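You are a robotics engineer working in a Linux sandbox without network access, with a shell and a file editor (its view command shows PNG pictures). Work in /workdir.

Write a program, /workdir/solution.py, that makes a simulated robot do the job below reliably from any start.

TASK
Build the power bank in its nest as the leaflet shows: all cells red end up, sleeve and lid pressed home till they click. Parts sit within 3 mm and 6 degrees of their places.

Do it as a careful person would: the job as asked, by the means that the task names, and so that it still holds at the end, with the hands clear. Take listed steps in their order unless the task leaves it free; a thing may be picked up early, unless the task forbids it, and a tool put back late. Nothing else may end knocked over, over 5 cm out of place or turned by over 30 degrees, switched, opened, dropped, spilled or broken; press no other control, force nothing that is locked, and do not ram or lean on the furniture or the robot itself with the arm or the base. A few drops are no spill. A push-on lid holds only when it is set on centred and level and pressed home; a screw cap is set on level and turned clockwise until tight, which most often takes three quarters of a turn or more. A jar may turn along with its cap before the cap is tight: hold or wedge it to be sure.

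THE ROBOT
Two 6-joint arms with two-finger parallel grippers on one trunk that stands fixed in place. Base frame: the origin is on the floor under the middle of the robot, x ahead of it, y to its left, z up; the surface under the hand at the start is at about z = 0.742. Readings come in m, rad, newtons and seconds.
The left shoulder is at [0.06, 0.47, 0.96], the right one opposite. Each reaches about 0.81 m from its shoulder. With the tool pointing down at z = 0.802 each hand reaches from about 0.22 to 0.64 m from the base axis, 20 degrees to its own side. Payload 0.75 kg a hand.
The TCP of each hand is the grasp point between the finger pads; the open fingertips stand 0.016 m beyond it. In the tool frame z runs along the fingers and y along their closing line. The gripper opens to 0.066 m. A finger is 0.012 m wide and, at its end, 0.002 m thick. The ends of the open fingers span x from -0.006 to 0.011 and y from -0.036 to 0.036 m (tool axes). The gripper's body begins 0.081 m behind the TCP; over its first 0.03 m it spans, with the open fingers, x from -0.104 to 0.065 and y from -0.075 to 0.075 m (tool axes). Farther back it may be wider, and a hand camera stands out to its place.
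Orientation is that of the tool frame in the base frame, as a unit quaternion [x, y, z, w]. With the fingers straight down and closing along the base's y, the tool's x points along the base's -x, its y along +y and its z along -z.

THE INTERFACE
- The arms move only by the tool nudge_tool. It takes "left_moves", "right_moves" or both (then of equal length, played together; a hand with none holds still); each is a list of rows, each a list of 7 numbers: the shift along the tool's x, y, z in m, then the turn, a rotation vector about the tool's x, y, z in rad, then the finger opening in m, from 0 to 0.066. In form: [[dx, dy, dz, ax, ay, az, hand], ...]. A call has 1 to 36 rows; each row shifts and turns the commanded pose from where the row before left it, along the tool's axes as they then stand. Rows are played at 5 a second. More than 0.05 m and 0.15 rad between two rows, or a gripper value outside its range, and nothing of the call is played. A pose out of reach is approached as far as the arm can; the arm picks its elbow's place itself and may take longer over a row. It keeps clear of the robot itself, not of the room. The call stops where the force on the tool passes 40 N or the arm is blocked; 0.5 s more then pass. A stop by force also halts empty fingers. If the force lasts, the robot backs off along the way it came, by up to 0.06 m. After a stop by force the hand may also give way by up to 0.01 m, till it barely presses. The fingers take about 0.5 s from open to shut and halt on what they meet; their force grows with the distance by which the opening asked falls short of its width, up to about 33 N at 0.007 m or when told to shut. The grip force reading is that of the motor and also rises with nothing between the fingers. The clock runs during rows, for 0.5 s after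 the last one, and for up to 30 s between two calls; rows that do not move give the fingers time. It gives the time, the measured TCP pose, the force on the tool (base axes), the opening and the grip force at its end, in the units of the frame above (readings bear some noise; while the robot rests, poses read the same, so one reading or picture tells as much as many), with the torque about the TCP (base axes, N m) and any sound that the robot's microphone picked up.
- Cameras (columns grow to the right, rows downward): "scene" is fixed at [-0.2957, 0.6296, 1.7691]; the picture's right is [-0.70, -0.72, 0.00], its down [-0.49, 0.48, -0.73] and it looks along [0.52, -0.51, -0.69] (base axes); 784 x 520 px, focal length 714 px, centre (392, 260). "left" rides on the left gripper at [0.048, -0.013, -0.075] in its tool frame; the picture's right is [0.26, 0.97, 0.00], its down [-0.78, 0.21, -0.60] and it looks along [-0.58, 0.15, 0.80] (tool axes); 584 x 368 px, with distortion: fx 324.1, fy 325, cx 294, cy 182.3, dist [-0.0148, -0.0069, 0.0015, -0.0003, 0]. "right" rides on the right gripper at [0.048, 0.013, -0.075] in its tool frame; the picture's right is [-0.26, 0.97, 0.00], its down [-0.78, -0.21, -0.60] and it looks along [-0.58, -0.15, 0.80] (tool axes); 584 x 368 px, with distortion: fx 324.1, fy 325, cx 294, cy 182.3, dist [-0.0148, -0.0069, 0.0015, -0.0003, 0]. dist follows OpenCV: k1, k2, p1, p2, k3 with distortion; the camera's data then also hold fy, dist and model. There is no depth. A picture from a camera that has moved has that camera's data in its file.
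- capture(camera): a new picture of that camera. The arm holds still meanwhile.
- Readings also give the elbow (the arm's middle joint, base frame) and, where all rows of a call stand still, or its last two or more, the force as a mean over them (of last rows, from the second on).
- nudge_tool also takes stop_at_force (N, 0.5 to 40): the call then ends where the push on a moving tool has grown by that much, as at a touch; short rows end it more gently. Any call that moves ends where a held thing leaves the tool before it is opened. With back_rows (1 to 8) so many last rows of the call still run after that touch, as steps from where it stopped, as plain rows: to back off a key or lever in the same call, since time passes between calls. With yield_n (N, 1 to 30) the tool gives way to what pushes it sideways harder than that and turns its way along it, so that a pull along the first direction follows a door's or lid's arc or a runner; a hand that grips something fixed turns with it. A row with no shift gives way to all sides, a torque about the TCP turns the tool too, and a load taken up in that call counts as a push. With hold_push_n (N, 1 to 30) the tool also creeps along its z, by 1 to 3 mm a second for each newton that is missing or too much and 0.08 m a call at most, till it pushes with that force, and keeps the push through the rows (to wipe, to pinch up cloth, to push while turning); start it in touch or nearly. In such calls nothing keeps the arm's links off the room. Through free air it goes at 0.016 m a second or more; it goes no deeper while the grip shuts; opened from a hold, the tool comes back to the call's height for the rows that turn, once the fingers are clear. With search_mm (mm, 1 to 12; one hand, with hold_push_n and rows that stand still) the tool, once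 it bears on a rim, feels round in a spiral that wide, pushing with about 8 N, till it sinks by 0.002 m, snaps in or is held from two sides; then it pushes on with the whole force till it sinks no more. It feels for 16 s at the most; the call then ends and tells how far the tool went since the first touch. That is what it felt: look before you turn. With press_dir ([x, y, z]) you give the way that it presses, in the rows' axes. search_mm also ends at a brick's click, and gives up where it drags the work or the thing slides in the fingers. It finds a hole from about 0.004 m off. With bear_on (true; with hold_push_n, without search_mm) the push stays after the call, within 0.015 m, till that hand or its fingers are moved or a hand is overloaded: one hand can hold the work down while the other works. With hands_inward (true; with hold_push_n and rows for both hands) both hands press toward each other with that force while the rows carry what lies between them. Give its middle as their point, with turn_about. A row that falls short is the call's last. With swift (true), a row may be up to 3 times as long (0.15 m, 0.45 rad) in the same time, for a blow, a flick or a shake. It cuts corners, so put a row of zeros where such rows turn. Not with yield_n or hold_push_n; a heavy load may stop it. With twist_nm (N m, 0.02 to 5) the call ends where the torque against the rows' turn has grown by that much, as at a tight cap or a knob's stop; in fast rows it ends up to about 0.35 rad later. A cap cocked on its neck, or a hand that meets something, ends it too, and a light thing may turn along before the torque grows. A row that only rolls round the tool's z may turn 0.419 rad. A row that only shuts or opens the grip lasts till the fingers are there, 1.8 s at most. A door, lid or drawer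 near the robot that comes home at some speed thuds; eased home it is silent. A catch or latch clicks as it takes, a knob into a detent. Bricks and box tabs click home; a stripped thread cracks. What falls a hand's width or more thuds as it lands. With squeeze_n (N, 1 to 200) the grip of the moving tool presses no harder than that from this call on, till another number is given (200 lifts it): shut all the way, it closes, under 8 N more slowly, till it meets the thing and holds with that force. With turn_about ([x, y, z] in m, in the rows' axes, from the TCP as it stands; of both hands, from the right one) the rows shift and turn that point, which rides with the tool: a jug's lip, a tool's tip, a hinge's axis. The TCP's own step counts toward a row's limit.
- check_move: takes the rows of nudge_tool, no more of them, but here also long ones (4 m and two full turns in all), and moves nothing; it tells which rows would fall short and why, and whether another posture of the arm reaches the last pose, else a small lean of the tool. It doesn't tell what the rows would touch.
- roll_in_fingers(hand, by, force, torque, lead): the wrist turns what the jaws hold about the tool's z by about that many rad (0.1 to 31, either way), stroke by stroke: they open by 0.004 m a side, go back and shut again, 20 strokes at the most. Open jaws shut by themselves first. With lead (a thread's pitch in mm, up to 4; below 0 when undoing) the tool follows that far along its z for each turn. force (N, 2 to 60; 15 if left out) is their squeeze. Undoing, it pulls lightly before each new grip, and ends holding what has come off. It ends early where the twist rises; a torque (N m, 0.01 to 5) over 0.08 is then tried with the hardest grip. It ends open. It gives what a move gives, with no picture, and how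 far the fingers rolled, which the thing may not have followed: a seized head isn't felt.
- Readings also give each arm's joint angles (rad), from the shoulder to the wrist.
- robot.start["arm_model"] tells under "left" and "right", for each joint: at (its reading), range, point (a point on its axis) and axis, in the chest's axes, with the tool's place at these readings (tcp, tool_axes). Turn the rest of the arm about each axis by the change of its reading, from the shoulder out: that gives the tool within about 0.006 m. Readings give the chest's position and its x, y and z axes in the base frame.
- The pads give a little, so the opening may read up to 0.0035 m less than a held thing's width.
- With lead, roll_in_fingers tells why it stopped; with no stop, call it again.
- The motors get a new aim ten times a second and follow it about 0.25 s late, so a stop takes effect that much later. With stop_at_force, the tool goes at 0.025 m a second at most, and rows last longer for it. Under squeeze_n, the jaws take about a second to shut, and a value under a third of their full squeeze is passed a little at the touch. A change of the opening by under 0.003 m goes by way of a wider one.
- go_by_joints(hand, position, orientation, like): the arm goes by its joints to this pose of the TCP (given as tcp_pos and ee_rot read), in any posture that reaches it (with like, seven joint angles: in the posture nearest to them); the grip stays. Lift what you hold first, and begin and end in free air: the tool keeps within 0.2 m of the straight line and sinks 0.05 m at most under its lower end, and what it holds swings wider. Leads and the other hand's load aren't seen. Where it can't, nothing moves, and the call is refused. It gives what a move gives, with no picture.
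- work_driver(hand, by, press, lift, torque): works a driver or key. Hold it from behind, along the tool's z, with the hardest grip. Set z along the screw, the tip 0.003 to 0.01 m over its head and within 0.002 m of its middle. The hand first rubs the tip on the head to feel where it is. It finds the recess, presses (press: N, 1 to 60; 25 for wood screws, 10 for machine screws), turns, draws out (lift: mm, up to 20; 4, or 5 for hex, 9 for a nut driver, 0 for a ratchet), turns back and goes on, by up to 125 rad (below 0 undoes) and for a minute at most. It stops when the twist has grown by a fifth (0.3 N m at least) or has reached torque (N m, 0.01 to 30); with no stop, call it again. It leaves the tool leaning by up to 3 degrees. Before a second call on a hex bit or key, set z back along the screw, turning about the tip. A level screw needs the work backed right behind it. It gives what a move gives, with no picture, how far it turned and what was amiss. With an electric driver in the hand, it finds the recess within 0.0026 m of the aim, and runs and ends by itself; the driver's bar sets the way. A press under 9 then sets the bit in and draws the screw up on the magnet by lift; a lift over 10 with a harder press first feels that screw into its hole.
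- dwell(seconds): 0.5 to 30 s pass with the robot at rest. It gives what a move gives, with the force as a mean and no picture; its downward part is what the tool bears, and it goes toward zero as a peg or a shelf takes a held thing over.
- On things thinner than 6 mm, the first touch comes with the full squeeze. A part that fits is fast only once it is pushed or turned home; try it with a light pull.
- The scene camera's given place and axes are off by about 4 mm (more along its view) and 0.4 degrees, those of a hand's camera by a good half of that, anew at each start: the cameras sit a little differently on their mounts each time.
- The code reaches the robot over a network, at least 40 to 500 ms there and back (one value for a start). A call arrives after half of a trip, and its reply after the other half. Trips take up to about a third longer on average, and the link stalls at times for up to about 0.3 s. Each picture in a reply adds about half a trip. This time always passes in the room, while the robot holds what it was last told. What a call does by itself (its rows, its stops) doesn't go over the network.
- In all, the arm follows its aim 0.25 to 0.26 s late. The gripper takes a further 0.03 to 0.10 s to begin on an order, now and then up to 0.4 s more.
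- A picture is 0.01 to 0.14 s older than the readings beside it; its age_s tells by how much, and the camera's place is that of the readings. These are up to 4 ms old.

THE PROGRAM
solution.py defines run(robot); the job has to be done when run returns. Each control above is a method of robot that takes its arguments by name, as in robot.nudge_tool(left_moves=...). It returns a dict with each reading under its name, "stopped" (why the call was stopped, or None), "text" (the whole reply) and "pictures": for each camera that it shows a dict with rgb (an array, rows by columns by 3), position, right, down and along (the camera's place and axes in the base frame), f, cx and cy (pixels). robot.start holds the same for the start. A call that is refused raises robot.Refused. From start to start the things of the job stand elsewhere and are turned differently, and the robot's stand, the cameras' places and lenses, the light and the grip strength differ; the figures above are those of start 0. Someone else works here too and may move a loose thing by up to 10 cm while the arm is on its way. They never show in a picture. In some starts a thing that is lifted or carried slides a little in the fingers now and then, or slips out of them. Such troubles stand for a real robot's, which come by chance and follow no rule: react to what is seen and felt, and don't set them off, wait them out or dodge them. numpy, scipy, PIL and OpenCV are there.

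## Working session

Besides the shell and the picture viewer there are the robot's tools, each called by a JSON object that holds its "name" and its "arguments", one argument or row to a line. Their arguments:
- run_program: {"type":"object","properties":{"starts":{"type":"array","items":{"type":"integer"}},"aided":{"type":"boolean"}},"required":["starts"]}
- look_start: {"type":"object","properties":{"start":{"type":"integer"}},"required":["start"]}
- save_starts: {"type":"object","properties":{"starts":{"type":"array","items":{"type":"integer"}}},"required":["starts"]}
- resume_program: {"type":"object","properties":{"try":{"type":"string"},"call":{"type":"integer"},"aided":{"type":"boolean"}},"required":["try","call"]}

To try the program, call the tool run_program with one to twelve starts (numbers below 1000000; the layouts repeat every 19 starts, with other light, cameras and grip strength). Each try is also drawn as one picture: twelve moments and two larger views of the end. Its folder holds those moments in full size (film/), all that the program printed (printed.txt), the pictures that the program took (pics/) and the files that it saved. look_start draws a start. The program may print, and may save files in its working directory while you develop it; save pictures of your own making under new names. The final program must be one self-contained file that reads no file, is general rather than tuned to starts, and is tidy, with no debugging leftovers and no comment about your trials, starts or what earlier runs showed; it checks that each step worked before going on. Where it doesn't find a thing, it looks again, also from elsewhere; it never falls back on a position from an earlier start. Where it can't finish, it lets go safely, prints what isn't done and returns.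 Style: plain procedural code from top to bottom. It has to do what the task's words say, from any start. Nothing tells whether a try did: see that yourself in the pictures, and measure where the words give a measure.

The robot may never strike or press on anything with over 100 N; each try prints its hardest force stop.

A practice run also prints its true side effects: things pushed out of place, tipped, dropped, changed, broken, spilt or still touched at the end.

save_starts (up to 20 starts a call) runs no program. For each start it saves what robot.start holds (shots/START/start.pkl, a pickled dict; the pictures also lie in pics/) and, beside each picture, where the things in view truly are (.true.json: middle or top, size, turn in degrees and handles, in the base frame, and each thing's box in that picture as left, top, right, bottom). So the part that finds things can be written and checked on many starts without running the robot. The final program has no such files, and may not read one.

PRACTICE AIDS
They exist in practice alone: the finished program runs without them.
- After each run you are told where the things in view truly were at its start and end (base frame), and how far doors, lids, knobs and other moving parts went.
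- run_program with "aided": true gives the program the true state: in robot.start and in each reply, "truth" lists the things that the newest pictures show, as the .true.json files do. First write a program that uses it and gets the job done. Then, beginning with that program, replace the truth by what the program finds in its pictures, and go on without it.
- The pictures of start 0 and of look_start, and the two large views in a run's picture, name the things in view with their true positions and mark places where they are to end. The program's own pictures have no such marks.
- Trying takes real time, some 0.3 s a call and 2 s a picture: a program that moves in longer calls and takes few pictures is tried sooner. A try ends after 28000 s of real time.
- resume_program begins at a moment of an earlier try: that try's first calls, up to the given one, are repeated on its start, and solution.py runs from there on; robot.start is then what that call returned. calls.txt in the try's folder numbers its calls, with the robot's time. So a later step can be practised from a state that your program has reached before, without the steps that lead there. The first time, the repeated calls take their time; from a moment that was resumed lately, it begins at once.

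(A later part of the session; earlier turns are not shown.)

```bash
cd /workdir; cat src/f_*.py src/g_*.py src/h_*.py src/i_*.py
```

```text
# ----------------------------------------------------------------------------
# Belief. One Kalman filter holds the errors of both arms and of all things.
# Each arm has 24 of them: joint zeros, camera mount, base, and a small wobble
# of the tool that fades as the arm moves on. Each thing has six.
# ----------------------------------------------------------------------------

def spread_of(shift, angle):
    """A pose covariance from standard deviations in millimetres and degrees."""
    return np.diag(np.r_[np.broadcast_to(shift, 3) * MM, np.broadcast_to(angle, 3) * DEG] ** 2)


def free_axes(thing, T, shift, tilt, yaw):
    """A covariance for a thing at T that leaves out any turn about a round thing's own axis."""
    spread = spread_of(shift, (tilt, tilt, yaw))
    if thing.folds == ROUND:
        across = np.eye(3) - np.outer(T[:3, 2], T[:3, 2])
        spread[3:, 3:] = across @ spread[3:, 3:] @ across
    return spread


WOBBLE = spread_of(0.2, 0.08)
ARM_SPREAD = block_diag(np.eye(6) * (2 * DEG) ** 2, spread_of(3, 0.3), spread_of(2.5, 0.3), WOBBLE)


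def carried_to(origin, point):
    """Turns a step about `origin` into the same step about `point`."""
    X = np.eye(6)
    X[:3, 3:] = np.cross(np.eye(3), point - origin).T
    return X


def tool_pose(arm, joints=None):
    """Where the tool truly is at these motor angles; at the present ones if none are given."""
    return moved(arm.base @ tool_at(arm.hand, (arm.joints if joints is None else joints) + arm.zeros), arm.wobble)


def motor_angles(arm, T):
    """The motor angles that truly put the tool at T; takes one pose or a stack of them."""
    wobbled = np.array(T)
    wobbled[..., :3, 3] -= arm.wobble[:3]
    wobbled[..., :3, :3] = turn(-arm.wobble[3:]) @ wobbled[..., :3, :3]
    return joints_for(arm.hand, inv(arm.base) @ wobbled) - arm.zeros


def pose_of(thing):
    """A thing's pose in the base frame. While it is held, its own record is in the tool frame."""
    return tool_pose(thing.holder) @ thing.pose if thing.holder else thing.pose


def tool_errors(job, arm, point):
    """How the filter's errors move a point that rides on the tool."""
    tool, J = jacobian(arm.hand, arm.joints + arm.zeros)
    rows = np.zeros((6, len(job.spread)))
    X = carried_to(tool[:3, 3], point)
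    rows[:, arm.slot:arm.slot + 24] = np.c_[X @ J, np.zeros((6, 6)), carried_to(SHOULDER[arm.hand], point), X]
    return rows


def errors_in_view(job, arm, thing):
    """How the filter's errors move a thing against this arm's camera."""
    point, tool = pose_of(thing)[:3, 3], tool_pose(arm)
    rows = -tool_errors(job, arm, point)
    rows[:, arm.slot + 6:arm.slot + 12] = -carried_to((tool @ arm.mount)[:3, 3], point) @ np.kron(np.eye(2), tool[:3, :3])
    if thing.holder:
        rows += tool_errors(job, thing.holder, point)
    if thing.slot is not None:
        axes = tool_pose(thing.holder)[:3, :3] if thing.holder else np.eye(3)
        rows[:, thing.slot:thing.slot + 6] = np.kron(np.eye(2), axes)
    return rows


def believe(job, thing, T, spread, holder=None):
    """Starts a thing's estimate anew."""
    own = slice(thing.slot, thing.slot + 6)
    thing.pose, thing.holder = T, holder
    job.spread[own, :] = job.spread[:, own] = 0
    job.spread[own, own] = spread


def believe_on(job, thing, base, offset, spread):
    """Starts a thing's estimate at an offset from another thing, whose errors it then shares."""
    believe(job, thing, base.pose @ offset, spread)
    own, other = slice(thing.slot, thing.slot + 6), slice(base.slot, base.slot + 6)
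    X = carried_to(base.pose[:3, 3], thing.pose[:3, 3])
    job.spread[own, :] += X @ job.spread[other, :]
    job.spread[:, own] += job.spread[:, other] @ X.T


def doubt(job, thing, spread):
    """Allows for a thing having been shifted a little."""
    job.spread[thing.slot:thing.slot + 6, thing.slot:thing.slot + 6] += spread


def set_joints(job, arm, joints):
    keep = np.exp(-size(joints - arm.joints) / 0.5)
    own = slice(arm.slot + 18, arm.slot + 24)
    arm.joints, arm.wobble = joints, arm.wobble * keep
    job.spread[own, :] *= keep
    job.spread[:, own] *= keep
    job.spread[own, own] += (1 - keep * keep) * WOBBLE


def correct(job, errors):
    for arm in job.arms.values():
        zeros, mount, base, wobble = errors[arm.slot:arm.slot + 24].reshape(4, 6)
        shoulder = pose(SHOULDER[arm.hand])
        arm.zeros, arm.mount, arm.wobble = arm.zeros + zeros, moved(arm.mount, mount), arm.wobble + wobble
        arm.base = moved(shoulder, base) @ inv(shoulder) @ arm.base
    for thing in job.things:
        if thing.pose is not None:
            thing.pose = moved(thing.pose, errors[thing.slot:thing.slot + 6])


def absorb(job, view, thing, fit):
    """Takes a fit into the filter. A second pass and some added doubt make up for large corrections."""
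    seen = inv(view.pose) @ fit.pose
    rows = errors_in_view(job, view.arm, thing)
    gain = job.spread @ rows.T @ np.linalg.inv(np.eye(6) + fit.knowledge @ rows @ job.spread @ rows.T)
    total = np.zeros(len(job.spread))
    for _ in range(2):
        miss = step_between(pose_of(thing), view.pose @ seen) + rows @ total
        errors = gain @ (fit.knowledge @ miss + fit.gradient) - total
        correct(job, errors)
        total += errors
        view.pose = tool_pose(view.arm) @ view.arm.mount
    job.spread -= gain @ fit.knowledge @ rows @ job.spread
    job.spread = (job.spread + job.spread.T) / 2 + np.diag((0.04 * total) ** 2)
# ----------------------------------------------------------------------------
# Motion. The command (`aim`) is kept as motor angles. Friction and weight make
# each joint trail it by an amount that depends on the way the joint last moved.
# ----------------------------------------------------------------------------

class Trouble(Exception):
    """A step did not work out and has to be looked at and tried again."""


def wrist_reach(arm, joints):
    return size((chain(arm.hand, joints)[2][3] - SHOULDER[arm.hand])[:2])


def play_of(arm, joints):
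    """How far the command leads each joint while that moves backward, and forward."""
    raising = -75 * wrist_reach(arm, joints)
    return np.array([[-2.5, raising, -13, -2.5, -4, -2.5], [2.5, -6, 2, 2.5, 3, 2.5]]) * 1e-3


def take_reading(job, reply):
    for arm in job.arms.values():
        set_joints(job, arm, joints_read(reply, arm.hand))
        arm.gap = reply[arm.hand + "_opening"]
    job.reply = reply
    job.clicks += any(sound in str(reply.get("heard")) for sound in ("snap", "click"))


def slack_aim(arm):
    return arm.joints + play_of(arm, arm.joints).mean(axis=0)


def lose_aim(arm, why):
    """After a stop, or a move that fell short, the command is no longer known exactly."""
    arm.aim, arm.aim_known = slack_aim(arm), False
    raise Trouble(f"the {arm.hand} arm did not get there ({why})")


def send(job, arm, rows, **options):
    rows = [[float(x) for x in row] + [float(arm.opening)] for row in rows]
    for first in range(0, len(rows), 36):
        take_reading(job, job.robot.nudge_tool(**{arm.hand + "_moves": rows[first:first + 36]}, **options))
        if job.reply["stopped"] or "out of reach" in job.reply["text"]:
            lose_aim(arm, job.reply["stopped"] or "out of reach")


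def play(job, arm, aims, stride=35 * MM, rest=0, **options):
    """Moves the command through the given motor angles, at most `stride` a row."""
    rows = []
    for aim in aims:
        for n in itertools.count(1):
            poses = [tool_at(arm.hand, q) for q in np.linspace(arm.aim, aim, n + 1)]
            steps = [step_between(np.eye(4), inv(A) @ B) for A, B in itertools.pairwise(poses)]
            if all(size(step[:3]) < stride and size(step[3:]) < 0.145 for step in steps):
                break
        rows, arm.aim = rows + steps, aim
    send(job, arm, rows + [np.zeros(6)] * rest, **options)


def regain_aim(job, arm):
    """Makes the command known again, by naming the pose in which the arm stands."""
    aim = slack_aim(arm)
    T = tool_at(arm.hand, aim)
    with contextlib.suppress(job.robot.Refused):
        take_reading(job, job.robot.go_by_joints(hand=arm.hand, position=T[:3, 3].tolist(),
                                                 orientation=Rotation.from_matrix(T[:3, :3]).as_quat().tolist()))
        arm.aim, arm.aim_known = aim, True


def follow(job, arm, path, **options):
    """Takes the joints through the waypoints, with the command leading each by its play."""
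    aims, lead = [], arm.aim - arm.joints
    for before, joints in itertools.pairwise([arm.joints, *path]):
        if np.isnan(joints).any():
            raise Trouble("the place is out of reach")
        backward, forward = play_of(arm, joints)
        lead = np.select([joints > before + 0.002, joints < before - 0.002], [forward, backward], lead)
        aims.append(joints + lead)
    play(job, arm, aims, **options)
    if path and np.abs(arm.joints - path[-1]).max() > 0.06:
        lose_aim(arm, "it stands off its aim")


def shift_aim(job, arm, shift, stride=12 * MM, **options):
    """Shifts the command without turning it, which is the steadiest way for the arm to move."""
    aim = joints_for(arm.hand, moved(tool_at(arm.hand, arm.aim), shift))
    if np.isnan(aim).any():
        raise Trouble("the place is out of reach")
    n = int(size(shift) / stride) + 1
    row = np.r_[shift @ tool_at(arm.hand, arm.aim)[:3, :3] / n, 0, 0, 0]
    arm.aim = aim
    send(job, arm, [row] * n, **options)


def steer(job, arm, miss, sink, free=False):
    """One small step down and against a level miss. It takes up the waist's play at once, and it adds
    nothing where the command already strains. In `free` air only friction holds, so it may strain more."""
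    axes, start = about_z(arm.joints[0]), tool_pose(arm)[:3, 3]
    gain, strain = 1.3 if free and arm.sticks else 0.65, 2.2 if free else 1
    outward, across, _ = gain * np.clip(np.r_[miss[:2], 0] @ axes, -3 * MM, 3 * MM)
    lead, (backward, forward) = arm.aim - arm.joints, play_of(arm, arm.joints)
    reach = wrist_reach(arm, arm.joints)
    if abs(across) > 0.25 * MM:
        across += np.sign(across) * max(0.7 * forward[0] - np.sign(across) * lead[0], 0) * reach
    across = np.clip(across, min((-0.008 * strain - lead[0]) * reach, 0), max((0.008 * strain - lead[0]) * reach, 0))
    if lead[2] < backward[2] - 0.01 * strain if outward > 0 else lead[2] > forward[2] + 0.012 * strain:
        outward = 0
    shift_aim(job, arm, axes @ (outward, across, -sink))
    arm.sticks = abs((tool_pose(arm)[:2, 3] - start[:2]) @ unit(miss[:2])) < 0.15 * size(miss[:2])


def bearing(arm):
    """How far the tool stands above where it would hang in free air: about 0.6 N a millimetre."""
    above = tool_at(arm.hand, arm.joints)[2, 3] - tool_at(arm.hand, arm.aim)[2, 3]
    return above - 3.5 * MM + 0.013 * wrist_reach(arm, arm.joints)


def slacken(job, arm):
    """Takes the strain out of the command, so that the arm does not spring aside when it is freed."""
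    play(job, arm, [slack_aim(arm)], stride=8 * MM)


def set_opening(job, arm, opening, **options):
    arm.opening = float(np.clip(opening, 0, WIDE_OPEN))
    send(job, arm, [np.zeros(6)], **options)
# ----------------------------------------------------------------------------
# Looking: every picture keeps the things in it, and the arm's errors, up to date.
# ----------------------------------------------------------------------------

def known(job):
    return [thing for thing in job.things if thing.pose is not None]


def middle_of(thing):
    return apply(pose_of(thing), thing.form["middle"])


def blinds_for(job, view, thing=None):
    """What may hide a thing in this view: the fingers and all other things."""
    jaws = (view.jaws, view.pose @ inv(view.arm.mount), MM)
    return [jaws] + [(other.form, pose_of(other), 0.3 * MM) for other in known(job) if other is not thing]


def take_view(job, arm):
    view = view_of(job.robot.capture(camera=arm.hand)["pictures"][arm.hand])
    set_joints(job, arm, joints_near(arm.hand, arm.joints, view.stated @ inv(arm.stated_mount), 1e-4))
    view.arm, view.joints, view.pose, view.fits = arm, arm.joints, tool_pose(arm) @ arm.mount, {}
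    view.jaws = jaws_shape(round(arm.gap / MM))
    return view


def track(job, view, thing, blinds):
    """Fits a thing where it is expected. A fit that counts goes into the filter."""
    rows = errors_in_view(job, view.arm, thing)
    spread = 2 * rows @ job.spread @ rows.T + spread_of(0.3, 0.2)
    fit = locate(view, thing.form, pose_of(thing), spread, blinds)
    if fit:
        vague = np.trace(spread[:3, :3]) > (12 * MM) ** 2
        fit.counts = fit.support > (thing.good if vague else thing.fair) and fit.shown > (0.6 if vague else 0.15)
        if fit.counts:
            absorb(job, view, thing, fit)
    return fit


def look(job, arm, things):
    view = take_view(job, arm)
    for thing in things:
        if thing.pose is not None:
            view.fits[thing.name] = track(job, view, thing, blinds_for(job, view, thing))
    return view


def confirmed(view, thing):
    fit = view.fits.get(thing.name)
    return bool(fit) and fit.counts
# ----------------------------------------------------------------------------
# Room: how near the hand comes to things, and paths that keep clear of them.
# ----------------------------------------------------------------------------

CRUISE = TABLE + 120 * MM


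def cloud_of(things):
    return np.vstack([np.zeros((0, 3))] + [apply(thing.pose, thing.cloud) for thing in things if not thing.holder])


def load_of(job, arm):
    return next((thing for thing in job.things if thing.holder is arm), None)


def bodies_at(job, arm, tool, opening):
    """The shapes that move with the tool, each with its pose."""
    load = load_of(job, arm)
    gap = load.width if load else opening
    return [(HAND, tool), (jaws_shape(round(gap / MM)), tool)] + ([(load.form, tool @ load.pose)] if load else [])


def lowest_of(bodies):
    return min(apply(T, form["corners"])[:, 2].min() for form, T in bodies)


@lru_cache(64)
def hand_outline(gap):
    """Points along the edges of the hand and its fingers."""
    edges = [corners[[a, b]] for corners in HAND["solids"] + jaws_shape(gap)["solids"]
             for face in ConvexHull(corners).simplices for a, b in itertools.combinations(face, 2)]
    points = np.vstack([np.linspace(a, b, int(size(b - a) / (8 * MM)) + 2) for a, b in edges])
    return points[np.unique(np.floor(points / (5 * MM)), axis=0, return_index=True)[1]]


def room_to_fixtures(arm, joints, opening):
    """The hand's room to the wall behind the leaflet and to the robot's own deck. The controller
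    keeps off the deck by its readings, with a margin, so the pose as it is read counts as well."""
    points = hand_outline(round(opening / MM))
    true, read = apply(tool_pose(arm, joints), points), apply(tool_at(arm.hand, joints), points)
    return min(arm.fence - true[:, 0].max(), distance_to(DECK, np.eye(4), true) + 4 * MM,
               distance_to(DECK, np.eye(4), read) - 2 * MM)


def room_at(job, arm, joints, cloud):
    bodies = bodies_at(job, arm, tool_pose(arm, joints), arm.opening)
    return min(lowest_of(bodies) - TABLE, room_to_fixtures(arm, joints, arm.opening),
               *(distance_to(form, T, cloud) for form, T in bodies))


def room_along(job, arm, start, end, cloud):
    steps = int(np.abs(end - start) @ (30, 30, 25, 10, 10, 6)) + 2
    return min(room_at(job, arm, joints, cloud) for joints in np.linspace(start, end, steps)[1:])


def ways_out(job, arm, joints):
    """Postures near these joints with the hand at cruising height or above, more and more drawn in."""
    postures = []
    for drawn_in, extra in ((0, 0), (0.3, 0.02), (0, 0.07), (0.7, 0.06), (1.2, 0.1)):
        q = np.clip(joints + drawn_in * np.array([0, -0.6, 1, 0, -0.3, 0]), LOWEST + 0.1, HIGHEST - 0.1)
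        while q[1] > -1 and lowest_of(bodies_at(job, arm, tool_pose(arm, q), arm.opening)) < CRUISE + extra:
            q[1] -= 0.03
        postures.append(q)
    return postures


def path_to(job, arm, end):
    """Waypoints to the motor angles `end`: the first path with ample room, or else the roomiest."""
    start, cloud = arm.joints, cloud_of(known(job))
    enough = min(20 * MM, 0.8 * room_at(job, arm, start, cloud), 0.8 * room_at(job, arm, end, cloud))
    if np.abs(end - start).max() < 0.25 and room_along(job, arm, start, end, cloud) >= enough:
        return [end]
    outs = [(q, room_along(job, arm, start, q, cloud)) for q in ways_out(job, arm, start)]
    ins = [(q, room_along(job, arm, q, end, cloud)) for q in ways_out(job, arm, end)]
    best, most = None, -np.inf
    for i, k in sorted(itertools.product(range(len(outs)), repeat=2), key=sum):
        room = min(outs[i][1], ins[k][1])
        if room > most:
            room = min(room, room_along(job, arm, outs[i][0], ins[k][0], cloud) - 5 * MM)
        if room > most:
            best, most = [outs[i][0], ins[k][0], end], room
        if most >= enough:
            break
    if most < min(0, enough):
        raise Trouble("there is no free path")
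    return best


def park_joints(arm):
    side = 1 if arm.hand == "left" else -1
    return np.array([-0.1 * side, -0.55, 2.25, 0, 1.3, 0])


def move_to(job, arm, joints):
    if np.isnan(joints).any():
        raise Trouble("the place is out of reach")
    if not arm.aim_known:
        regain_aim(job, arm)
    follow(job, arm, path_to(job, arm, joints), rest=1)


def park(job, arm):
    if size(arm.joints - park_joints(arm)) > 0.2:
        move_to(job, arm, park_joints(arm))


def travel(job, arm, tool):
    """Takes the tool to a pose in free air, with the other arm out of the way."""
    for other in job.arms.values():
        if other is not arm:
            park(job, other)
    move_to(job, arm, motor_angles(arm, tool))


def rise(job, arm, height):
    """Straight up, as far as the arm's reach allows."""
    tool = tool_pose(arm)
    path = motor_angles(arm, np.array([raised(tool, h) for h in np.linspace(0, height, 5)[1:]]))
    follow(job, arm, [joints for joints in path if joints[2] > ELBOW_CRANK + 0.1], stride=12 * MM, rest=1)


def get_clear(job, arm):
    """Straight up till the hand and its load have room on all sides."""
    for _ in range(5):
        if room_at(job, arm, arm.joints, cloud_of(known(job))) > 8 * MM:
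            break
        rise(job, arm, 25 * MM)
```

```bash
cd /workdir; cat src/j_*.py src/l_*.py
```

```text
# ----------------------------------------------------------------------------
# Planning: which hand, which grip, and whether the thing has to be set down on
# the way so that it can be gripped anew or by the other hand.
# ----------------------------------------------------------------------------

HOVER = 45 * MM
RELAY_COST = 9


def site(base, offset, entry=0.0, lift=0.0, cost=0.0):
    """A place for a thing: an offset from another thing, or a pose if `base` is None. The thing
    first meets something at `entry` above the place, and it is let go at `lift` above it."""
    return Record(base=base, offset=offset, entry=entry, lift=lift, cost=cost)


def pose_at(place):
    return place.base.pose @ place.offset if place.base else place.offset


def spins_of(thing):
    return np.array([level((0, 0, 0), k * 2 * np.pi / thing.folds) for k in range(thing.folds)])


def grips_of(thing):
    """Tool poses in the thing's frame with their costs. The jaws always close along its y."""
    grips, costs = [], []
    if thing.kind == "cell":
        for (rank, height), tilt, flip in itertools.product(enumerate(thing.tips), range(0, 131, 10), (0, np.pi)):
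            R = about_y(np.pi - tilt * DEG) @ about_z(flip)
            grips.append(pose(UP * (height + 4 * MM) - R @ (TIP - 4 * MM * UP), R))
            costs.append(0.5 * rank)
    else:
        offsets = (0,) if thing.folds == ROUND else range(-24, 25, 8)
        for (rank, height), tilt, flip, x in itertools.product(enumerate(thing.tips), range(-44, 45, 4),
                                                               (0, np.pi), offsets):
            R = about_y(np.pi - tilt * DEG) @ about_z(flip)
            grips.append(pose((x * MM, 0, height + TIP_HALF_WIDTH * abs(np.sin(tilt * DEG))) - R @ TIP, R))
            costs.append(1.5 * rank + (x / 13) ** 2)
    return np.array(grips), np.array(costs)


def posture_cost(arm, tools):
    """How awkward each tool pose is for the arm; infinite where it cannot be held above the table."""
    q = motor_angles(arm, tools)
    bend = np.maximum(q[..., 2] + arm.zeros[2] - ELBOW_CRANK, 0.01)
    tilt = np.arccos(np.clip(-tools[..., 2, 2], -1, 1))
    cost = (tilt / (45 * DEG)) ** 2 + (0.7 / bend) ** 2 + (0.35 / np.maximum(q[..., 4], 0.01)) ** 2
    lowest = (tools[..., 2, :3] @ HAND["corners"].T).min(axis=-1) + tools[..., 2, 3]
    fine = (q > LOWEST + 0.1).all(axis=-1) & (q < HIGHEST - 0.1).all(axis=-1) & (bend > 0.25) & (q[..., 4] > 0.2)
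    return np.where(fine & (lowest > TABLE + 17 * MM), cost, np.inf)


def opening_for(thing, margin):
    return min(thing.width + 2 * margin, WIDE_OPEN)


def crowding(arm, thing, T, tool, margin, cloud):
    """The cost of the hand's nearness to things when it has `thing` at T between its open jaws."""
    opening = opening_for(thing, margin)
    jaws = jaws_shape(round(opening / MM))
    room = room_to_fixtures(arm, motor_angles(arm, tool), opening)
    if room < 0.8 * MM or lowest_of([(jaws, tool)]) < TABLE - 2 * MM:
        return np.inf
    room = min(room, room_to_fixtures(arm, motor_angles(arm, raised(tool, 20 * MM)), WIDE_OPEN),
               distance_to(HAND, tool, np.r_[cloud, apply(T, thing.cloud)]) - 3 * MM, distance_to(jaws, tool, cloud))
    return (3 * MM / room) ** 1.5 if room > 0.8 * MM else np.inf


def plan(job, thing, goals, spots, obstacles, roll):
    """The next leg of the cheapest way to one of the goals, or None if there is none.

    Costs are tabled by place, grip (with its hand) and spin. Nearness to other things is
    worked out only for the entries that the cheapest way would use. After setbacks the
    grips' costs are shuffled, so that the same failure is not repeated. With `roll` the
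    first grip leans sideways by that much, away from the robot."""
    grips, grip_costs = grips_of(thing)
    arms = [arm for arm in job.arms.values() for _ in grips]
    grips, grip_costs = np.r_[grips, grips], np.r_[grip_costs, grip_costs]
    grip_costs += job.dice.uniform(0, 3 * max(job.setbacks - 1, 0), len(grips))
    if thing.holder:
        arms, grips, grip_costs = arms + [thing.holder], np.r_[grips, [inv(thing.pose)]], np.r_[grip_costs, 0]
    spins, cloud = spins_of(thing), cloud_of(other for other in obstacles if other is not thing)
    pivot = pose(UP * thing.tips[0])
    lean = pivot @ pose(R=turn((-roll * np.sign(pose_of(thing)[0, 1]), 0, 0))) @ inv(pivot)
    places = [site(None, pose_of(thing) @ lean)] + goals + spots
    poses = np.array([raised(pose_at(place), place.lift) for place in places])
    table = np.empty((len(places), len(grips), len(spins)))
    for arm in job.arms.values():
        own = np.array([other is arm for other in arms])
        for i, place in enumerate(places):
            tools = poses[i] @ spins @ grips[own, None]
            above = posture_cost(arm, raised(tools, place.entry - place.lift + HOVER))
            table[i, own] = (posture_cost(arm, tools) + 0.2 * above) * (2 if place.base else 1) + place.cost
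    if thing.holder:
        table[0] = np.inf
        table[0, -1] = 0
    checked, best, first_spot = {(0, len(grips) - 1, 0)} if thing.holder else set(), table.min(axis=2), 1 + len(goals)
    while True:
        stops = [best[1:first_spot]]
        for _ in range(2 if spots else 0):
            onward = (best[first_spot:] + grip_costs + np.min(stops[-1], axis=0)).min(axis=1) + RELAY_COST
            stops.append(np.r_[best[1:first_spot], best[first_spot:] + onward[:, None]])
        way, total, i = [], None, 0
        for costs in stops[::-1]:
            by_grip = best[i] + grip_costs + costs.min(axis=0)
            g = by_grip.argmin()
            total = total or by_grip[g]
            way += [(i, g, table[i, g].argmin())]
            i = 1 + costs[:, g].argmin()
            way += [(i, g, table[i, g].argmin())]
            if i < first_spot:
                break
        if not np.isfinite(total):
            return None
        if checked.issuperset(way):
            (_, g, before), (i, _, after) = way[:2]
            return Record(arm=arms[g], grip=lean @ spins[before] @ grips[g], place=places[i], spin=spins[after],
                          tool=poses[i] @ spins[after] @ grips[g], final=i < first_spot,
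                          cost=total + RELAY_COST * roll / (4 * DEG))
        for i, g, s in set(way) - checked:
            checked.add((i, g, s))
            margin = 2 * MM if 0 < i < first_spot else 4 * MM
            table[i, g, s] += crowding(arms[g], thing, poses[i], poses[i] @ spins[s] @ grips[g], margin, cloud)
            best[i, g] = table[i, g].min()
# ----------------------------------------------------------------------------
# Finding things: rough poses from colours and outlines, then a fit of the shape.
# ----------------------------------------------------------------------------

WORK_AREA = np.array([(0.16, -0.66), (0.8, 0.58)])
LYING = pose(np.array([-32.5, 0, 9.15]) * MM, about_y(np.pi / 2))
UNSEEN = 0.4
COLOURS = {  # lowest and highest hue, saturation and value
    "red": ((-20, 0.12, 0.2), (17, 1, 9)),
    "orange": ((12, 0.3, 0.45), (44, 1, 9)),
    "yellow": ((36, 0.25, 0.35), (66, 1, 9)),
    "green": ((120, 0.15, 0.08), (172, 1, 9)),
    "teal": ((168, 0.4, 0.04), (203, 1, 9)),
    "mat": ((198, 0.3, 0.12), (220, 0.85, 9)),
    "blue": ((214, 0.2, 0.3), (245, 1, 9)),
    "ground": ((-30, 0.25, 0.12), (330, 1, 9)),
    "dark": ((-30, 0, 0), (330, 0.28, 0.65)),
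    "grey": ((-30, 0, 0.1), (330, 0.28, 9)),
    "pale": ((-30, 0, 0.4), (330, 0.28, 9)),
}


def ground(pitch):
    xs, ys = (np.arange(low, high, pitch) for low, high in WORK_AREA.T)
    return np.array(np.meshgrid(xs, ys, TABLE, indexing="ij"))[..., 0].transpose(1, 2, 0)


def finger_tint(view):
    """The camera's colour cast, read off the black fingers."""
    pixels = project(view, apply(tool_pose(view.arm), cloud_on(view.jaws)))
    colours = sample(view.rgb, pixels[None, in_picture(view, pixels)])[0] + 1.0
    return np.median(colours / colours.mean(axis=1, keepdims=True), axis=0).astype("f4")


def colour_map(view, colour):
    """1 where the picture has this colour, 0 where it has not, and UNSEEN on the fingers and the border."""
    if colour not in view.colours:
        hsv = cv2.cvtColor(cv2.GaussianBlur(view.rgb, (0, 0), 0.6) / (255 * view.arm.tint), cv2.COLOR_RGB2HSV)
        hsv[..., 0] = (hsv[..., 0] + 30) % 360 - 30
        shares = cv2.inRange(hsv, *np.array(COLOURS[colour], float)).astype("f4") / 255
        for corners in view.jaws["solids"]:
            pixels = project(view, apply(view.pose @ inv(view.arm.mount), corners[corners[:, 2] > -60 * MM]))
            cv2.fillConvexPoly(shares, cv2.convexHull(pixels.astype("i4")), UNSEEN)
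        shares[(0, -1), :] = shares[:, (0, -1)] = UNSEEN
        view.colours[colour] = shares
    return view.colours[colour]


def share_of(view, colour, points):
    """For each row of points, the share that has this colour."""
    return pick(colour_map(view, colour), project(view, points)).mean(axis=-1)


def in_range(view, thing, points):
    return np.linalg.norm(points - view.pose[:3, 3], axis=-1) < 0.45 + 2 * thing.form["radius"]


def laid_out(spots, points):
    """The points, turned and shifted for each of the spots (x, y, yaw)."""
    flat = (points[:, 0] + 1j * points[:, 1]) * np.exp(1j * spots[:, 2:]) + spots[:, :1] + 1j * spots[:, 1:2]
    return np.stack([flat.real, flat.imag, np.broadcast_to(points[:, 2], flat.shape)], axis=-1)


def spots_round(spots, steps):
    return (spots[:, None] + np.array(list(itertools.product((-1, 0, 1), repeat=3))) * steps).reshape(-1, 3)


def colour_score(view, thing, stance, spots):
    middle = thing.form["middle"]
    body = middle + 0.75 * (some_of(thing.cloud, 14) - middle)
    score = share_of(view, thing.colour, laid_out(spots, apply(stance, body)))
    for colour, points in thing.marks if stance[2, 2] > 0.5 else ():
        score *= np.minimum(2 * share_of(view, colour, laid_out(spots, apply(stance, points))), 1)
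    return score


def outline_score(view, thing, stance, spots, slack):
    eye = apply(inv(stance), UP * 2)
    rows = edges_seen_from(thing.form, eye)
    rows = some_of(rows[~hidden(thing.form, np.eye(4), eye, rows[:, :3])], 48)
    pixels = project(view, laid_out(spots, apply(stance, rows[:, :3])))
    tangents = project(view, laid_out(spots, apply(stance, rows[:, :3] + MM * rows[:, 3:6]))) - pixels
    layer = np.round(np.arctan2(tangents[..., 0], -tangents[..., 1]) * BEARINGS / (2 * np.pi)).astype(int)
    return pick(evidence_maps(view, slack), pixels, BEARINGS + layer % BEARINGS) @ rows[:, 10] / (255 * rows[:, 10].sum())


def best_apart(spots, scores, apart, count):
    """The best of the spots, no two of which are nearer to each other than `apart` on all axes."""
    best, scores = [], scores.copy()
    while len(best) < count and scores.max(initial=0) > 0:
        best.append(scores.argmax())
        away = spots - spots[best[-1]]
        scores[(np.abs(np.c_[away[:, :2], wrap(away[:, 2])]) < apart).all(axis=1)] = 0
    return best


def rough_poses(view, thing, stance, blinds, count):
    """Where things of this kind may stand in the picture, the likeliest first."""
    pitch = max(4 * MM, thing.form["radius"] / 10)
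    turns = 2 * np.pi / (thing.folds if stance[2, 2] > 0.5 else 2)
    steps = np.array([pitch, pitch, min(turns, max(pitch / thing.form["radius"] * 2, 10 * DEG))])
    middles = ground(pitch).reshape(-1, 3) * (1, 1, 0) + apply(stance, thing.form["middle"])
    near = pick(cv2.dilate(colour_map(view, thing.colour), np.ones((7, 7))), project(view, middles)) > 0.5
    middles = middles[near & in_range(view, thing, middles)]
    middles = middles[unhidden(view, middles, blinds)]
    yaws = np.arange(0, turns - 0.01, steps[2])
    spots = some_of(np.c_[np.repeat(middles[:, :2], len(yaws), axis=0), np.tile(yaws, len(middles))], 30000)
    for slack, keep in ((4, 60), (3, 30), (2, count)):
        scores = colour_score(view, thing, stance, spots)
        order = np.argsort(-scores)[:min(np.sum(scores > 0.45), 6000)]
        spots, scores = spots[order], scores[order] * outline_score(view, thing, stance, spots[order], slack)
        best = best_apart(spots, scores, (2.5 * pitch, 2.5 * pitch, 0.5), keep)
        found, steps = [(scores[k], level((*spots[k, :2], 0), spots[k, 2]) @ stance) for k in best], steps / 2
        spots = spots_round(spots[best], steps)
    return found


def end_over_end(T):
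    return T @ pose(UP * 65 * MM, about_y(np.pi))


def red_end_seen(view, T, blinds):
    """Whether the top of a cell at T is its red end; None if the picture shows neither end well."""
    facing = unit(view.pose[:3, 3] - T[:3, 3]) @ T[:3, 2]
    points = apply(T if facing > 0 else end_over_end(T), ring(0, 0, 12, 64.5)[0][1][:, :3])
    points = points[unhidden(view, points, blinds)]
    if abs(facing) < 0.3 or len(points) < 6:
        return None
    red, green = (share_of(view, colour, points) for colour in ("red", "green"))
    return facing > 0 if red > 0.3 else facing < 0 if green > 0.8 and red == 0 else None


def at_rest(thing, T, shift, yaw):
    """What is known of a thing found at T: it rests on something, and a lying one may lean on something."""
    if tilt_of(T) < 0.5:
        return free_axes(thing, T, (shift, shift, thing.foot[1] / MM), 0.5, yaw)
    return free_axes(thing, T, (shift, shift, 4), 4, yaw)


def first_fit(job, view, thing, T, blinds):
    """Fits a thing near a rough pose, whose distance is less sure than its direction."""
    thing.pose = T
    rows = errors_in_view(job, view.arm, thing)[:, :48]
    ray = unit(middle_of(thing) - view.pose[:3, 3])
    across = (np.eye(3) - np.outer(ray, ray)) @ carried_to(T[:3, 3], middle_of(thing))[:3]
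    thing.pose = None
    spread = rows @ job.spread[:48, :48] @ rows.T + at_rest(thing, T, 60, 6) + spread_of(0.1, 0.1)
    spread = np.linalg.inv(np.linalg.inv(spread) + across.T @ across / (2 * MM + thing.form["radius"] / 30) ** 2)
    return locate(view, thing.form, T, spread, blinds)


def overlaps(job, thing, T):
    """Whether a thing at T would stand where another one is."""
    middle = thing.form["middle"]
    core = apply(T, middle + 0.6 * (some_of(thing.cloud, 60) - middle))
    for other in known(job):
        local = apply(inv(pose_of(other)), core)
        inside = ((local > other.form["low"]) & (local < other.form["high"])).all(axis=1)
        if inside.mean() > 0.4 and (other.kind, thing.kind) not in (("stand", "cell"), ("nest", "cell")):
            return True
    return False


def proposals(job, view, thing):
    """Good fits of a thing in this picture, each with its rough pose; those that fall a little short
    are kept as hints. A cell is taken for a lying one only if none stands there."""
    blinds, fits = blinds_for(job, view), []
    for stance in [np.eye(4)] + [LYING] * (thing.kind == "cell"):
        for score, T in rough_poses(view, thing, raised(stance, TABLE + thing.foot[0]), blinds, 4):
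            if stance is LYING and red_end_seen(view, T, blinds) == False:
                T = end_over_end(T)
            fit = score > 0.3 and first_fit(job, view, thing, T, blinds)
            good, whole = (0.75, 0.9) if stance is LYING else (thing.good, 0.85 if thing.kind == "stand" else 0.6)
            if not fit or overlaps(job, thing, fit.pose):
                continue
            promise = fit.support - good + 0.15 * min(fit.shown - whole, 0)
            if fit.support > good and fit.shown > whole:
                fits.append((fit, T, thing))
            elif promise > (-0.05 if thing.kind == "stand" else -0.12) and fit.shown > 0.4:
                job.hints.append(Record(thing=thing, pose=fit.pose, promise=promise + score / 2))
        if fits:
            break
    return fits


def discover(job, view):
    """Looks in a picture for all things whose place is not known. Where two would fit, the better fit wins."""
    while True:
        missing = {thing.kind: thing for thing in job.things if thing.pose is None and thing.kind in KINDS}
        found = [proposal for thing in missing.values() for proposal in proposals(job, view, thing)]
        if not found:
            return
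        fit, T, thing = max(found, key=lambda proposal: proposal[0].support)
        believe(job, thing, T, at_rest(thing, T, 60, 30))
        absorb(job, view, thing, fit)
        thing.sightings, thing.ends_known = [], thing.kind != "cell"
        note_sighting(job, view, thing)


def note_sighting(job, view, thing):
    thing.sightings.append(unit(middle_of(thing) - view.pose[:3, 3]))
    thing.misses = 0
    right_way = red_end_seen(view, thing.pose, blinds_for(job, view, thing)) if thing.kind == "cell" else None
    if right_way is not None:
        thing.ends_known = True
        if not right_way:
            believe(job, thing, end_over_end(thing.pose), at_rest(thing, thing.pose, 3, 3))


def find_leaflet(job, views):
    """The leaflet stands where its margins look pale in all pictures, and the table shows round its foot."""
    def agreement(spots, gap):
        def on_face(x, z):
            return x * MM, (z * 96 / 265 - 96) * MM, z * MM + TABLE

        along, heights = np.linspace(-190, 190, 12), np.linspace(10, 70, 4)
        inside = [on_face(x, gap) for x in along] + [on_face(k * (210 - gap), z) for k in SIDES for z in heights]
        outside = [(x * MM, (-96 - gap) * MM, TABLE) for x in along]
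        outside += [on_face(k * (210 + gap), z) for k in SIDES for z in heights]
        inside, outside = laid_out(spots, np.array(inside)), laid_out(spots, np.array(outside))
        return sum(share_of(view, "pale", inside) + share_of(view, "ground", outside) for view in views)

    for view in views:
        view.pose = tool_pose(view.arm, view.joints) @ view.arm.mount
    steps = np.array([24 * MM, 24 * MM, 8 * DEG])
    spots = np.array([(x, y, yaw) for x, y, _ in ground(steps[0]).reshape(-1, 3) if x > 0.4
                      for yaw in np.arange(-138 * DEG, -41 * DEG, steps[2])])
    for gap in (18, 10, 5, 3):
        best, steps = spots[np.argsort(-agreement(spots, gap))[:12]], steps / 2
        spots = spots_round(best, steps)
    return level((*best[0, :2], TABLE - 2 * MM), best[0, 2])
```

```bash
cd /workdir; cat src/m_*.py src/n_*.py
```

```text
# ----------------------------------------------------------------------------
# Searching: where to point a camera, and what to conclude from what it shows.
# ----------------------------------------------------------------------------

PITCH = 10 * MM
GROUND = ground(PITCH)
FIRST_VIEWS = (  # the point looked at, heading and slant in degrees, and distance; for the left arm
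    ((0.42, 0.10), -15, 33, 0.40), ((0.28, 0.08), -20, 18, 0.35), ((0.30, 0.34), 0, 15, 0.35),
    ((0.43, 0.34), 0, 28, 0.37), ((0.59, 0.32), 0, 42, 0.42), ((0.60, 0.10), -10, 48, 0.55))


def loose_things(job):
    return [thing for thing in known(job) if thing.width and not thing.holder and not thing.built]


def is_sure(thing):
    """A thing is surely there once it has been seen from two directions."""
    return thing.ends_known and (np.array(thing.sightings) @ thing.sightings[0]).min() < np.cos(10 * DEG)


def lose(job, thing):
    """Forgets where a thing is; the search for it will begin there."""
    job.unseen = np.maximum(job.unseen, 0.2 + np.exp(-(np.linalg.norm(GROUND - middle_of(thing), axis=2) / 0.15) ** 2))
    thing.pose = thing.holder = None
    job.hints, job.followed = [], []


def unsettle(job, thing):
    """Has a thing looked for afresh from the side before anything relies on its place."""
    doubt(job, thing, free_axes(thing, thing.pose, (4, 4, 2), 3, 5))
    thing.sightings, thing.misses = thing.sightings[-1:], 0


def mistaken(job, view, thing, fit):
    """Whether the thing turned half round, or another of its colour and width, fits the picture better."""
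    blinds, spread = blinds_for(job, view, thing), at_rest(thing, thing.pose, 1.5, 1.5)
    rivals = [locate(view, other.form, thing.pose @ level((0, 0, 0), yaw), spread, blinds)
              for other in job.things if (other.colour, other.width) == (thing.colour, thing.width) and not other.built
              for yaw in (0, np.pi)[other is thing:3 - min(other.folds, 2)]]
    return any(rival.support > fit.support + 0.06 for rival in filter(None, rivals))


def note_ground(job, view):
    """Keeps the maps of where bare mat is, and of where nobody has looked yet."""
    points = GROUND.reshape(-1, 3)
    blinds = [(form, T, 4 * MM) for form, T, _ in blinds_for(job, view)]
    away = np.linalg.norm(points - view.pose[:3, 3], axis=1)
    seen = unhidden(view, points, blinds) & (away < 0.5)
    job.mat.flat[seen] = share_of(view, "mat", points[seen, None]) > 0.5
    job.unseen.flat[seen] *= away[seen] * 1.2


def take_stock(job, arm):
    """One picture of the table: confirms things, forgets those that are not there, and finds new ones."""
    things = [thing for thing in known(job) if thing.kind in ("nest", "stand")] + loose_things(job)
    view = look(job, arm, things)
    for thing in things:
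        fit = view.fits[thing.name]
        if fit and fit.shown > 0.6 and in_range(view, thing, middle_of(thing)):
            if fit.counts and thing.width and thing.folds < ROUND and mistaken(job, view, thing, fit):
                thing.misses = 2
            elif fit.counts and fit.support > thing.good - 0.1:
                note_sighting(job, view, thing)
            elif fit.shown > 0.8 and not fit.counts and not thing.built:
                thing.misses += 1
        if thing.misses >= min(len(thing.sightings), 2):
            lose(job, thing)
    discover(job, view)
    note_ground(job, view)
    return view


def camera_toward(target, heading, slant, distance):
    """A camera pose that shows the target in the part of the picture that the fingers leave free."""
    ray = about_z(heading) @ about_y(np.pi - slant) @ UP
    return pose(target - distance * ray, about_z(heading) @ about_y(np.pi - slant - 17 * DEG) @ about_z(np.pi / 2))


def face(job, target, distance, thing=None):
    """Takes a free hand to where its camera sees the target, from a direction not yet tried; gives its arm."""
    cameras = np.array([camera_toward(target, heading * DEG, slant * DEG, distance * farther)
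                        for heading in range(0, 360, 20) for slant in (8, 22, 36, 50) for farther in (1, 1.3)])
    rays = unit(target - cameras[:, :3, 3])
    shunned = [ray for point, ray in job.faced[-30:] if size(point - target) < 0.04] + (thing.sightings if thing else [])
    costs = sum(3 * np.exp((rays @ ray - 1) / 0.03) for ray in shunned) + np.tile((0, 1), len(rays) // 2)
    if thing and not thing.ends_known:
        costs = costs + 5 * (np.abs(rays @ thing.pose[:3, 2]) < 0.5)
    options = []
    for arm in job.arms.values():
        tools = cameras @ inv(arm.mount)
        effort = 0.3 * np.linalg.norm(motor_angles(arm, tools) - arm.joints, axis=1) + posture_cost(arm, tools)
        options += [(cost, arm, tool, ray) for cost, tool, ray in zip(costs + effort, tools, rays)
                    if np.isfinite(cost) and not load_of(job, arm)]
    cloud, others = cloud_of(known(job)), [other for other in known(job) if other is not thing]
    for _, arm, tool, ray in sorted(options, key=lambda option: option[0]):
        eye = (tool @ arm.mount)[:3, 3]
        if (not any(hidden(other.form, pose_of(other), eye, target[None] - 12 * MM * ray, 3 * MM) for other in others)
                and room_at(job, arm, motor_angles(arm, tool), cloud) > 25 * MM):
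            job.faced.append((target, ray))
            arm.opening = WIDE_OPEN
            travel(job, arm, tool)
            return arm
    return None


def within_bounds(job, points):
    """Whether points lie between the robot's deck and the wall, and not at the next workplace."""
    x, y = points[..., 0], points[..., 1]
    return (x > 0.2) & (x < job.arms["left"].fence - 0.02) & (np.abs(y - job.named["leaflet"].pose[1, 3]) < 0.6)


def least_seen(job):
    """The patch of open table that most needs a look; on or near the mat, and rather where no mat showed."""
    points = GROUND.reshape(-1, 3)
    for thing in known(job):
        job.unseen.flat[hidden(thing.form, pose_of(thing), middle_of(thing) + 3 * UP, points, 4 * MM)] = 0
    beside_mat = cv2.distanceTransform(np.uint8(~job.mat), cv2.DIST_L2, 3) * PITCH
    aside = np.maximum(np.abs(GROUND[..., 1] - job.named["leaflet"].pose[1, 3]) - 0.4, 0)
    need = job.unseen ** 2 * (3 - 2 * job.mat) / (1 + (beside_mat / 0.06) ** 2 + (aside / 0.04) ** 2)
    return points[(cv2.GaussianBlur(need, (0, 0), 2) * within_bounds(job, GROUND)).argmax()]


def best_hint(job):
    """The most promising near miss of a thing that is still missing; each place is looked at twice at most."""
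    missing = {thing.kind for thing in job.things if thing.pose is None}
    hints = [hint for hint in job.hints
             if hint.thing.kind in missing and within_bounds(job, hint.pose[:3, 3])
             and sum(size(point - hint.pose[:3, 3]) < 0.04 for point in job.followed) < 2
             and not overlaps(job, hint.thing, hint.pose)]
    return max(hints, key=lambda hint: hint.promise + (hint.thing.kind == "stand"), default=None)


def look_at(job, target, distance, thing=None):
    with contextlib.suppress(Trouble):
        arm = face(job, target, distance, thing)
        if arm:
            take_stock(job, arm)


def search(job, most=40):
    """Looks round till every thing has been found and seen from two sides, with so many pictures at most.
    The cell stand is only in the way, so it is looked for only where there is a hint of it."""
    for count in range(most):
        thing = next((thing for thing in known(job) if thing.kind in KINDS and not is_sure(thing)), None)
        missing, hint = any(thing.pose is None for thing in job.things if thing.kind != "stand"), best_hint(job)
        if hint and (hint.thing.kind == "stand" or not thing and count % 3 < 2):
            job.followed.append(hint.pose[:3, 3])
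            look_at(job, apply(hint.pose, hint.thing.form["middle"]), 0.17 + hint.thing.form["radius"])
        elif thing:
            sightings = len(thing.sightings)
            look_at(job, middle_of(thing), 0.17 + thing.form["radius"], thing)
            if thing.pose is not None and len(thing.sightings) == sightings:
                thing.misses += 0.5
                if thing.misses >= 1.5:
                    lose(job, thing)
        elif missing:
            target = least_seen(job)
            look_at(job, target + 5 * MM * UP, 0.28)
            job.unseen[np.linalg.norm(GROUND - target, axis=2) < 0.04] *= 0.5
        else:
            return


def survey(job):
    """A first look from high above the near edge of the table, where nothing tall can be in the way."""
    views = []
    for arm, side in zip(job.arms.values(), SIDES):
        for (x, y), heading, slant, distance in FIRST_VIEWS:
            camera = camera_toward(np.array([x, side * y, TABLE]), side * heading * DEG, slant * DEG, distance)
            with contextlib.suppress(Trouble):
                travel(job, arm, camera @ inv(arm.mount))
            views.append(take_stock(job, arm))
    leaflet, T = job.named["leaflet"], find_leaflet(job, views)
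    for thing in known(job):
        if hidden(leaflet.form, T, views[-1].pose[:3, 3], middle_of(thing)[None], -10 * MM) and not is_sure(thing):
            lose(job, thing)
    for arm in job.arms.values():
        arm.fence = T[0, 3] + 75 * MM
    if job.named["nest"].pose is None:
        believe(job, leaflet, T, spread_of(0, 0))
    else:
        believe_on(job, leaflet, job.named["nest"], inv(job.named["nest"].pose) @ T, spread_of(0, 0))
# ----------------------------------------------------------------------------
# Handling: picking up, lowering into a place, letting go.
# ----------------------------------------------------------------------------

SQUEEZE = 32
LIGHT_PUSH, HARD_PUSH = 4 * MM, 28 * MM
FEEL_ROUND = np.array([(0, 0, 0), (0, 0, 0), (1, 0, 0), (-1, 0, 0), (0, 1, 0), (0, -1, 0)]) * 1.2 * MM


def lower(job, arm, miss_of, until, entry=-np.inf, within=0.9 * MM):
    """Lowers the tool till it is `until` above its goal or is held up, steering by the miss that
    `miss_of` tells. Above the height `entry` it is in free air, and goes no lower till the
    level miss is small enough for the height that is left. Gives the height that it has got to."""
    height, stuck, waits = -miss_of()[2], 0, 0
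    for _ in range(80):
        miss = miss_of()
        sunk, height = height + miss[2], -miss[2]
        free = height > entry
        if free and sunk > MM:
            arm.drag = np.clip(bearing(arm), 0, 8 * MM)
        pressed = bearing(arm) - arm.drag
        stuck = stuck + 1 if pressed > 0.6 * LIGHT_PUSH and sunk < 0.4 * MM else 0
        to_go = height - (max(entry, until) if height > entry - 2 * MM else until)
        wait = free and waits < 14 and size(miss[:2]) > within + np.clip(0.2 * (to_go - 3 * MM), 0, 2.5 * MM)
        if stuck > 3 or height < until + 0.5 * MM and not wait:
            break
        sink = min(np.clip(0.5 * to_go, 2.5 * MM, 8 * MM), height - until + 0.5 * MM) * (not wait)
        steer(job, arm, miss, max(min(sink, LIGHT_PUSH * (1 + free) - pressed), -MM), free)
        waits += wait
    return -miss_of()[2]


def come_down_to(job, arm, tool):
    follow(job, arm, [motor_angles(arm, tool)], stride=15 * MM)


def grips(arm, thing):
    return abs(arm.gap - thing.width + MM) < 3 * MM


def check_table(job, arm, thing):
    """Makes sure that the thing, and whatever else shows in the picture, has stayed where it was."""
    expected = [(other, other.pose) for other in known(job)]
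    view = take_stock(job, arm)
    for other, T in expected:
        gone = other.pose is None or other is thing and not confirmed(view, thing)
        if gone or size(step_between(T, other.pose) / np.repeat([20 * MM, 20 * DEG], 3)) > 1:
            raise Trouble(f"the {other.kind} is not where it was")


def pick_up(job, arm, thing, grip):
    def miss():
        return apply(thing.pose @ grip, TIP) - apply(tool_pose(arm), TIP)

    clear = max(apply(thing.pose, thing.form["corners"])[:, 2].max() - apply(thing.pose @ grip, TIP)[2], 0)
    arm.opening = WIDE_OPEN
    travel(job, arm, raised(thing.pose @ grip, clear + HOVER))
    doubt(job, thing, free_axes(thing, thing.pose, (3, 3, 0.5), 0.3, 3))
    check_table(job, arm, thing)
    come_down_to(job, arm, raised(thing.pose @ grip, clear + 28 * MM))
    come_down_to(job, arm, raised(thing.pose @ grip, clear + 14 * MM))
    check_table(job, arm, thing)
    arm.opening = opening_for(thing, 4 * MM)
    height = lower(job, arm, miss, 0, within=1.2 * MM)
    for other in [job.named["stand"], *loose_things(job)]:
        if other.pose is not None and other is not thing and size(middle_of(other) - middle_of(thing)) < 0.2:
            doubt(job, other, free_axes(other, other.pose, (1.2, 1.2, 0.1), 0.2, 1))
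    if height > 2 * MM:
        raise Trouble(f"the fingers do not get round the {thing.kind}")
    set_opening(job, arm, 0, squeeze_n=SQUEEZE)
    if not grips(arm, thing):
        set_opening(job, arm, max(opening_for(thing, 4 * MM), arm.gap + 6 * MM))
        raise Trouble(f"the {thing.kind} is not in the fingers")
    take_hold(job, arm, thing)
    rise(job, arm, HOVER)
    get_clear(job, arm)
    check_load(job, arm, thing)


def take_hold(job, arm, thing):
    """The jaws centre the thing and square it to their closing line; the rest stays as it was seen."""
    held = inv(tool_pose(arm)) @ thing.pose
    if thing.folds == ROUND:
        held = moved(held, np.r_[0, 0, 0, np.cross(held[:3, 2], unit(held[:3, 2] * (1, 0, 1)))])
    else:
        held = moved(held, np.r_[0, 0, 0, np.cross(held[:3, 1], np.array([0, np.sign(held[1, 1]), 0]))])
    held[1, 3] = 0
    believe(job, thing, held, spread_of((0, 0.3, 0), (0.4, 0, 0.4)) + slide_in_jaws(held, 1, 1.5), arm)


def slide_in_jaws(held, shift, angle):
    """The covariance of a slide along the pads, and of a swing about the line between them."""
    X = carried_to(TIP, held[:3, 3])
    return X @ spread_of((shift, 0.05, shift), (0.05, angle, 0.05)) @ X.T


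def check_load(job, arm, thing, others=()):
    """Sees how the thing now sits in the fingers."""
    for shift, angle in ((0.5, 1), (4, 6)):
        doubt(job, thing, slide_in_jaws(thing.pose, shift, angle))
        if confirmed(look(job, arm, [thing, *others]), thing) and grips(arm, thing):
            return
    raise Trouble(f"the {thing.kind} does not show in the fingers")


def landmarks(job, place):
    nest = job.named["nest"]
    return [nest] + [place.base] * (place.base is not nest) if place.base else []


def miss_of_place(thing, place):
    return pose_at(place)[:3, 3] - pose_of(thing)[:3, 3]


def put_down(job, arm, thing, place, spin):
    """Lowers the held thing into a place. Where it meets the rim, it is lifted and tried a little aside."""
    def tool_goal():
        return pose_at(place) @ spin @ inv(thing.pose)

    def miss():
        return miss_of_place(thing, place) + aside

    around = landmarks(job, place)
    for base in around[1:]:
        doubt(job, base, spread_of((0.3, 0.3, 0.1), (0.1, 0.1, 0.3)))
    travel(job, arm, raised(tool_goal(), place.entry + HOVER))
    check_load(job, arm, thing, around)
    come_down_to(job, arm, raised(tool_goal(), place.entry + 30 * MM))
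    for aside in FEEL_ROUND:
        come_down_to(job, arm, raised(tool_goal(), place.entry + 17 * MM))
        check_load(job, arm, thing, around)
        if place.base:
            lower(job, arm, miss, max(place.entry + 6 * MM, place.lift + 3 * MM), within=1.5 * MM)
            look(job, arm, [thing, *around])
        height = lower(job, arm, miss, place.lift or -MM, place.entry, 0.9 * MM if place.base else 5 * MM)
        if place.lift > place.entry:
            look(job, arm, [thing, *around])
            height = lower(job, arm, miss, place.lift, place.entry, 0.4 * MM)
        if height < place.lift + (2 if place.base else 6) * MM or height < place.entry - 4 * MM:
            return
        rise(job, arm, 28 * MM)
    raise Trouble(f"the {thing.kind} does not go into its place")


def press_home(job, arm, thing, place, clicks):
    """Pushes harder and harder till there have been more than `clicks` clicks."""
    for _ in range(12):
        if job.clicks > clicks or bearing(arm) > HARD_PUSH:
            break
        steer(job, arm, miss_of_place(thing, place), 4 * MM)
    if job.clicks == clicks:
        raise Trouble(f"the {thing.kind} does not click")


def let_go(job, arm, thing, place):
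    """Eases the grip, then opens as wide as there is room, with the arm slack so that it does not spring aside."""
    if not place.lift:
        slacken(job, arm)
    tool, cloud = tool_pose(arm), cloud_of(known(job))
    openings = [opening_for(thing, margin * MM) for margin in (8, 6, 4.5, 3.2, 1.5)]
    rooms = [distance_to(jaws_shape(round(opening / MM)), tool, cloud, 2 * MM) for opening in openings]
    spread = free_axes(thing, pose_at(place), 2.5, 3, 2)
    if place.base:
        believe_on(job, thing, place.base, place.offset, spread)
    else:
        believe(job, thing, raised(pose_of(thing), place.offset[2, 3] - pose_of(thing)[2, 3]), spread)
    send(job, arm, np.zeros((2, 6)), squeeze_n=3)
    set_opening(job, arm, opening_for(thing, 1.5 * MM))
    opening = openings[np.argmax(np.array(rooms) >= min(1.5 * MM, rooms[-1]))]
    if opening > arm.opening + 3 * MM:
        set_opening(job, arm, opening)
    rise(job, arm, HOVER)
    set_opening(job, arm, WIDE_OPEN)
```

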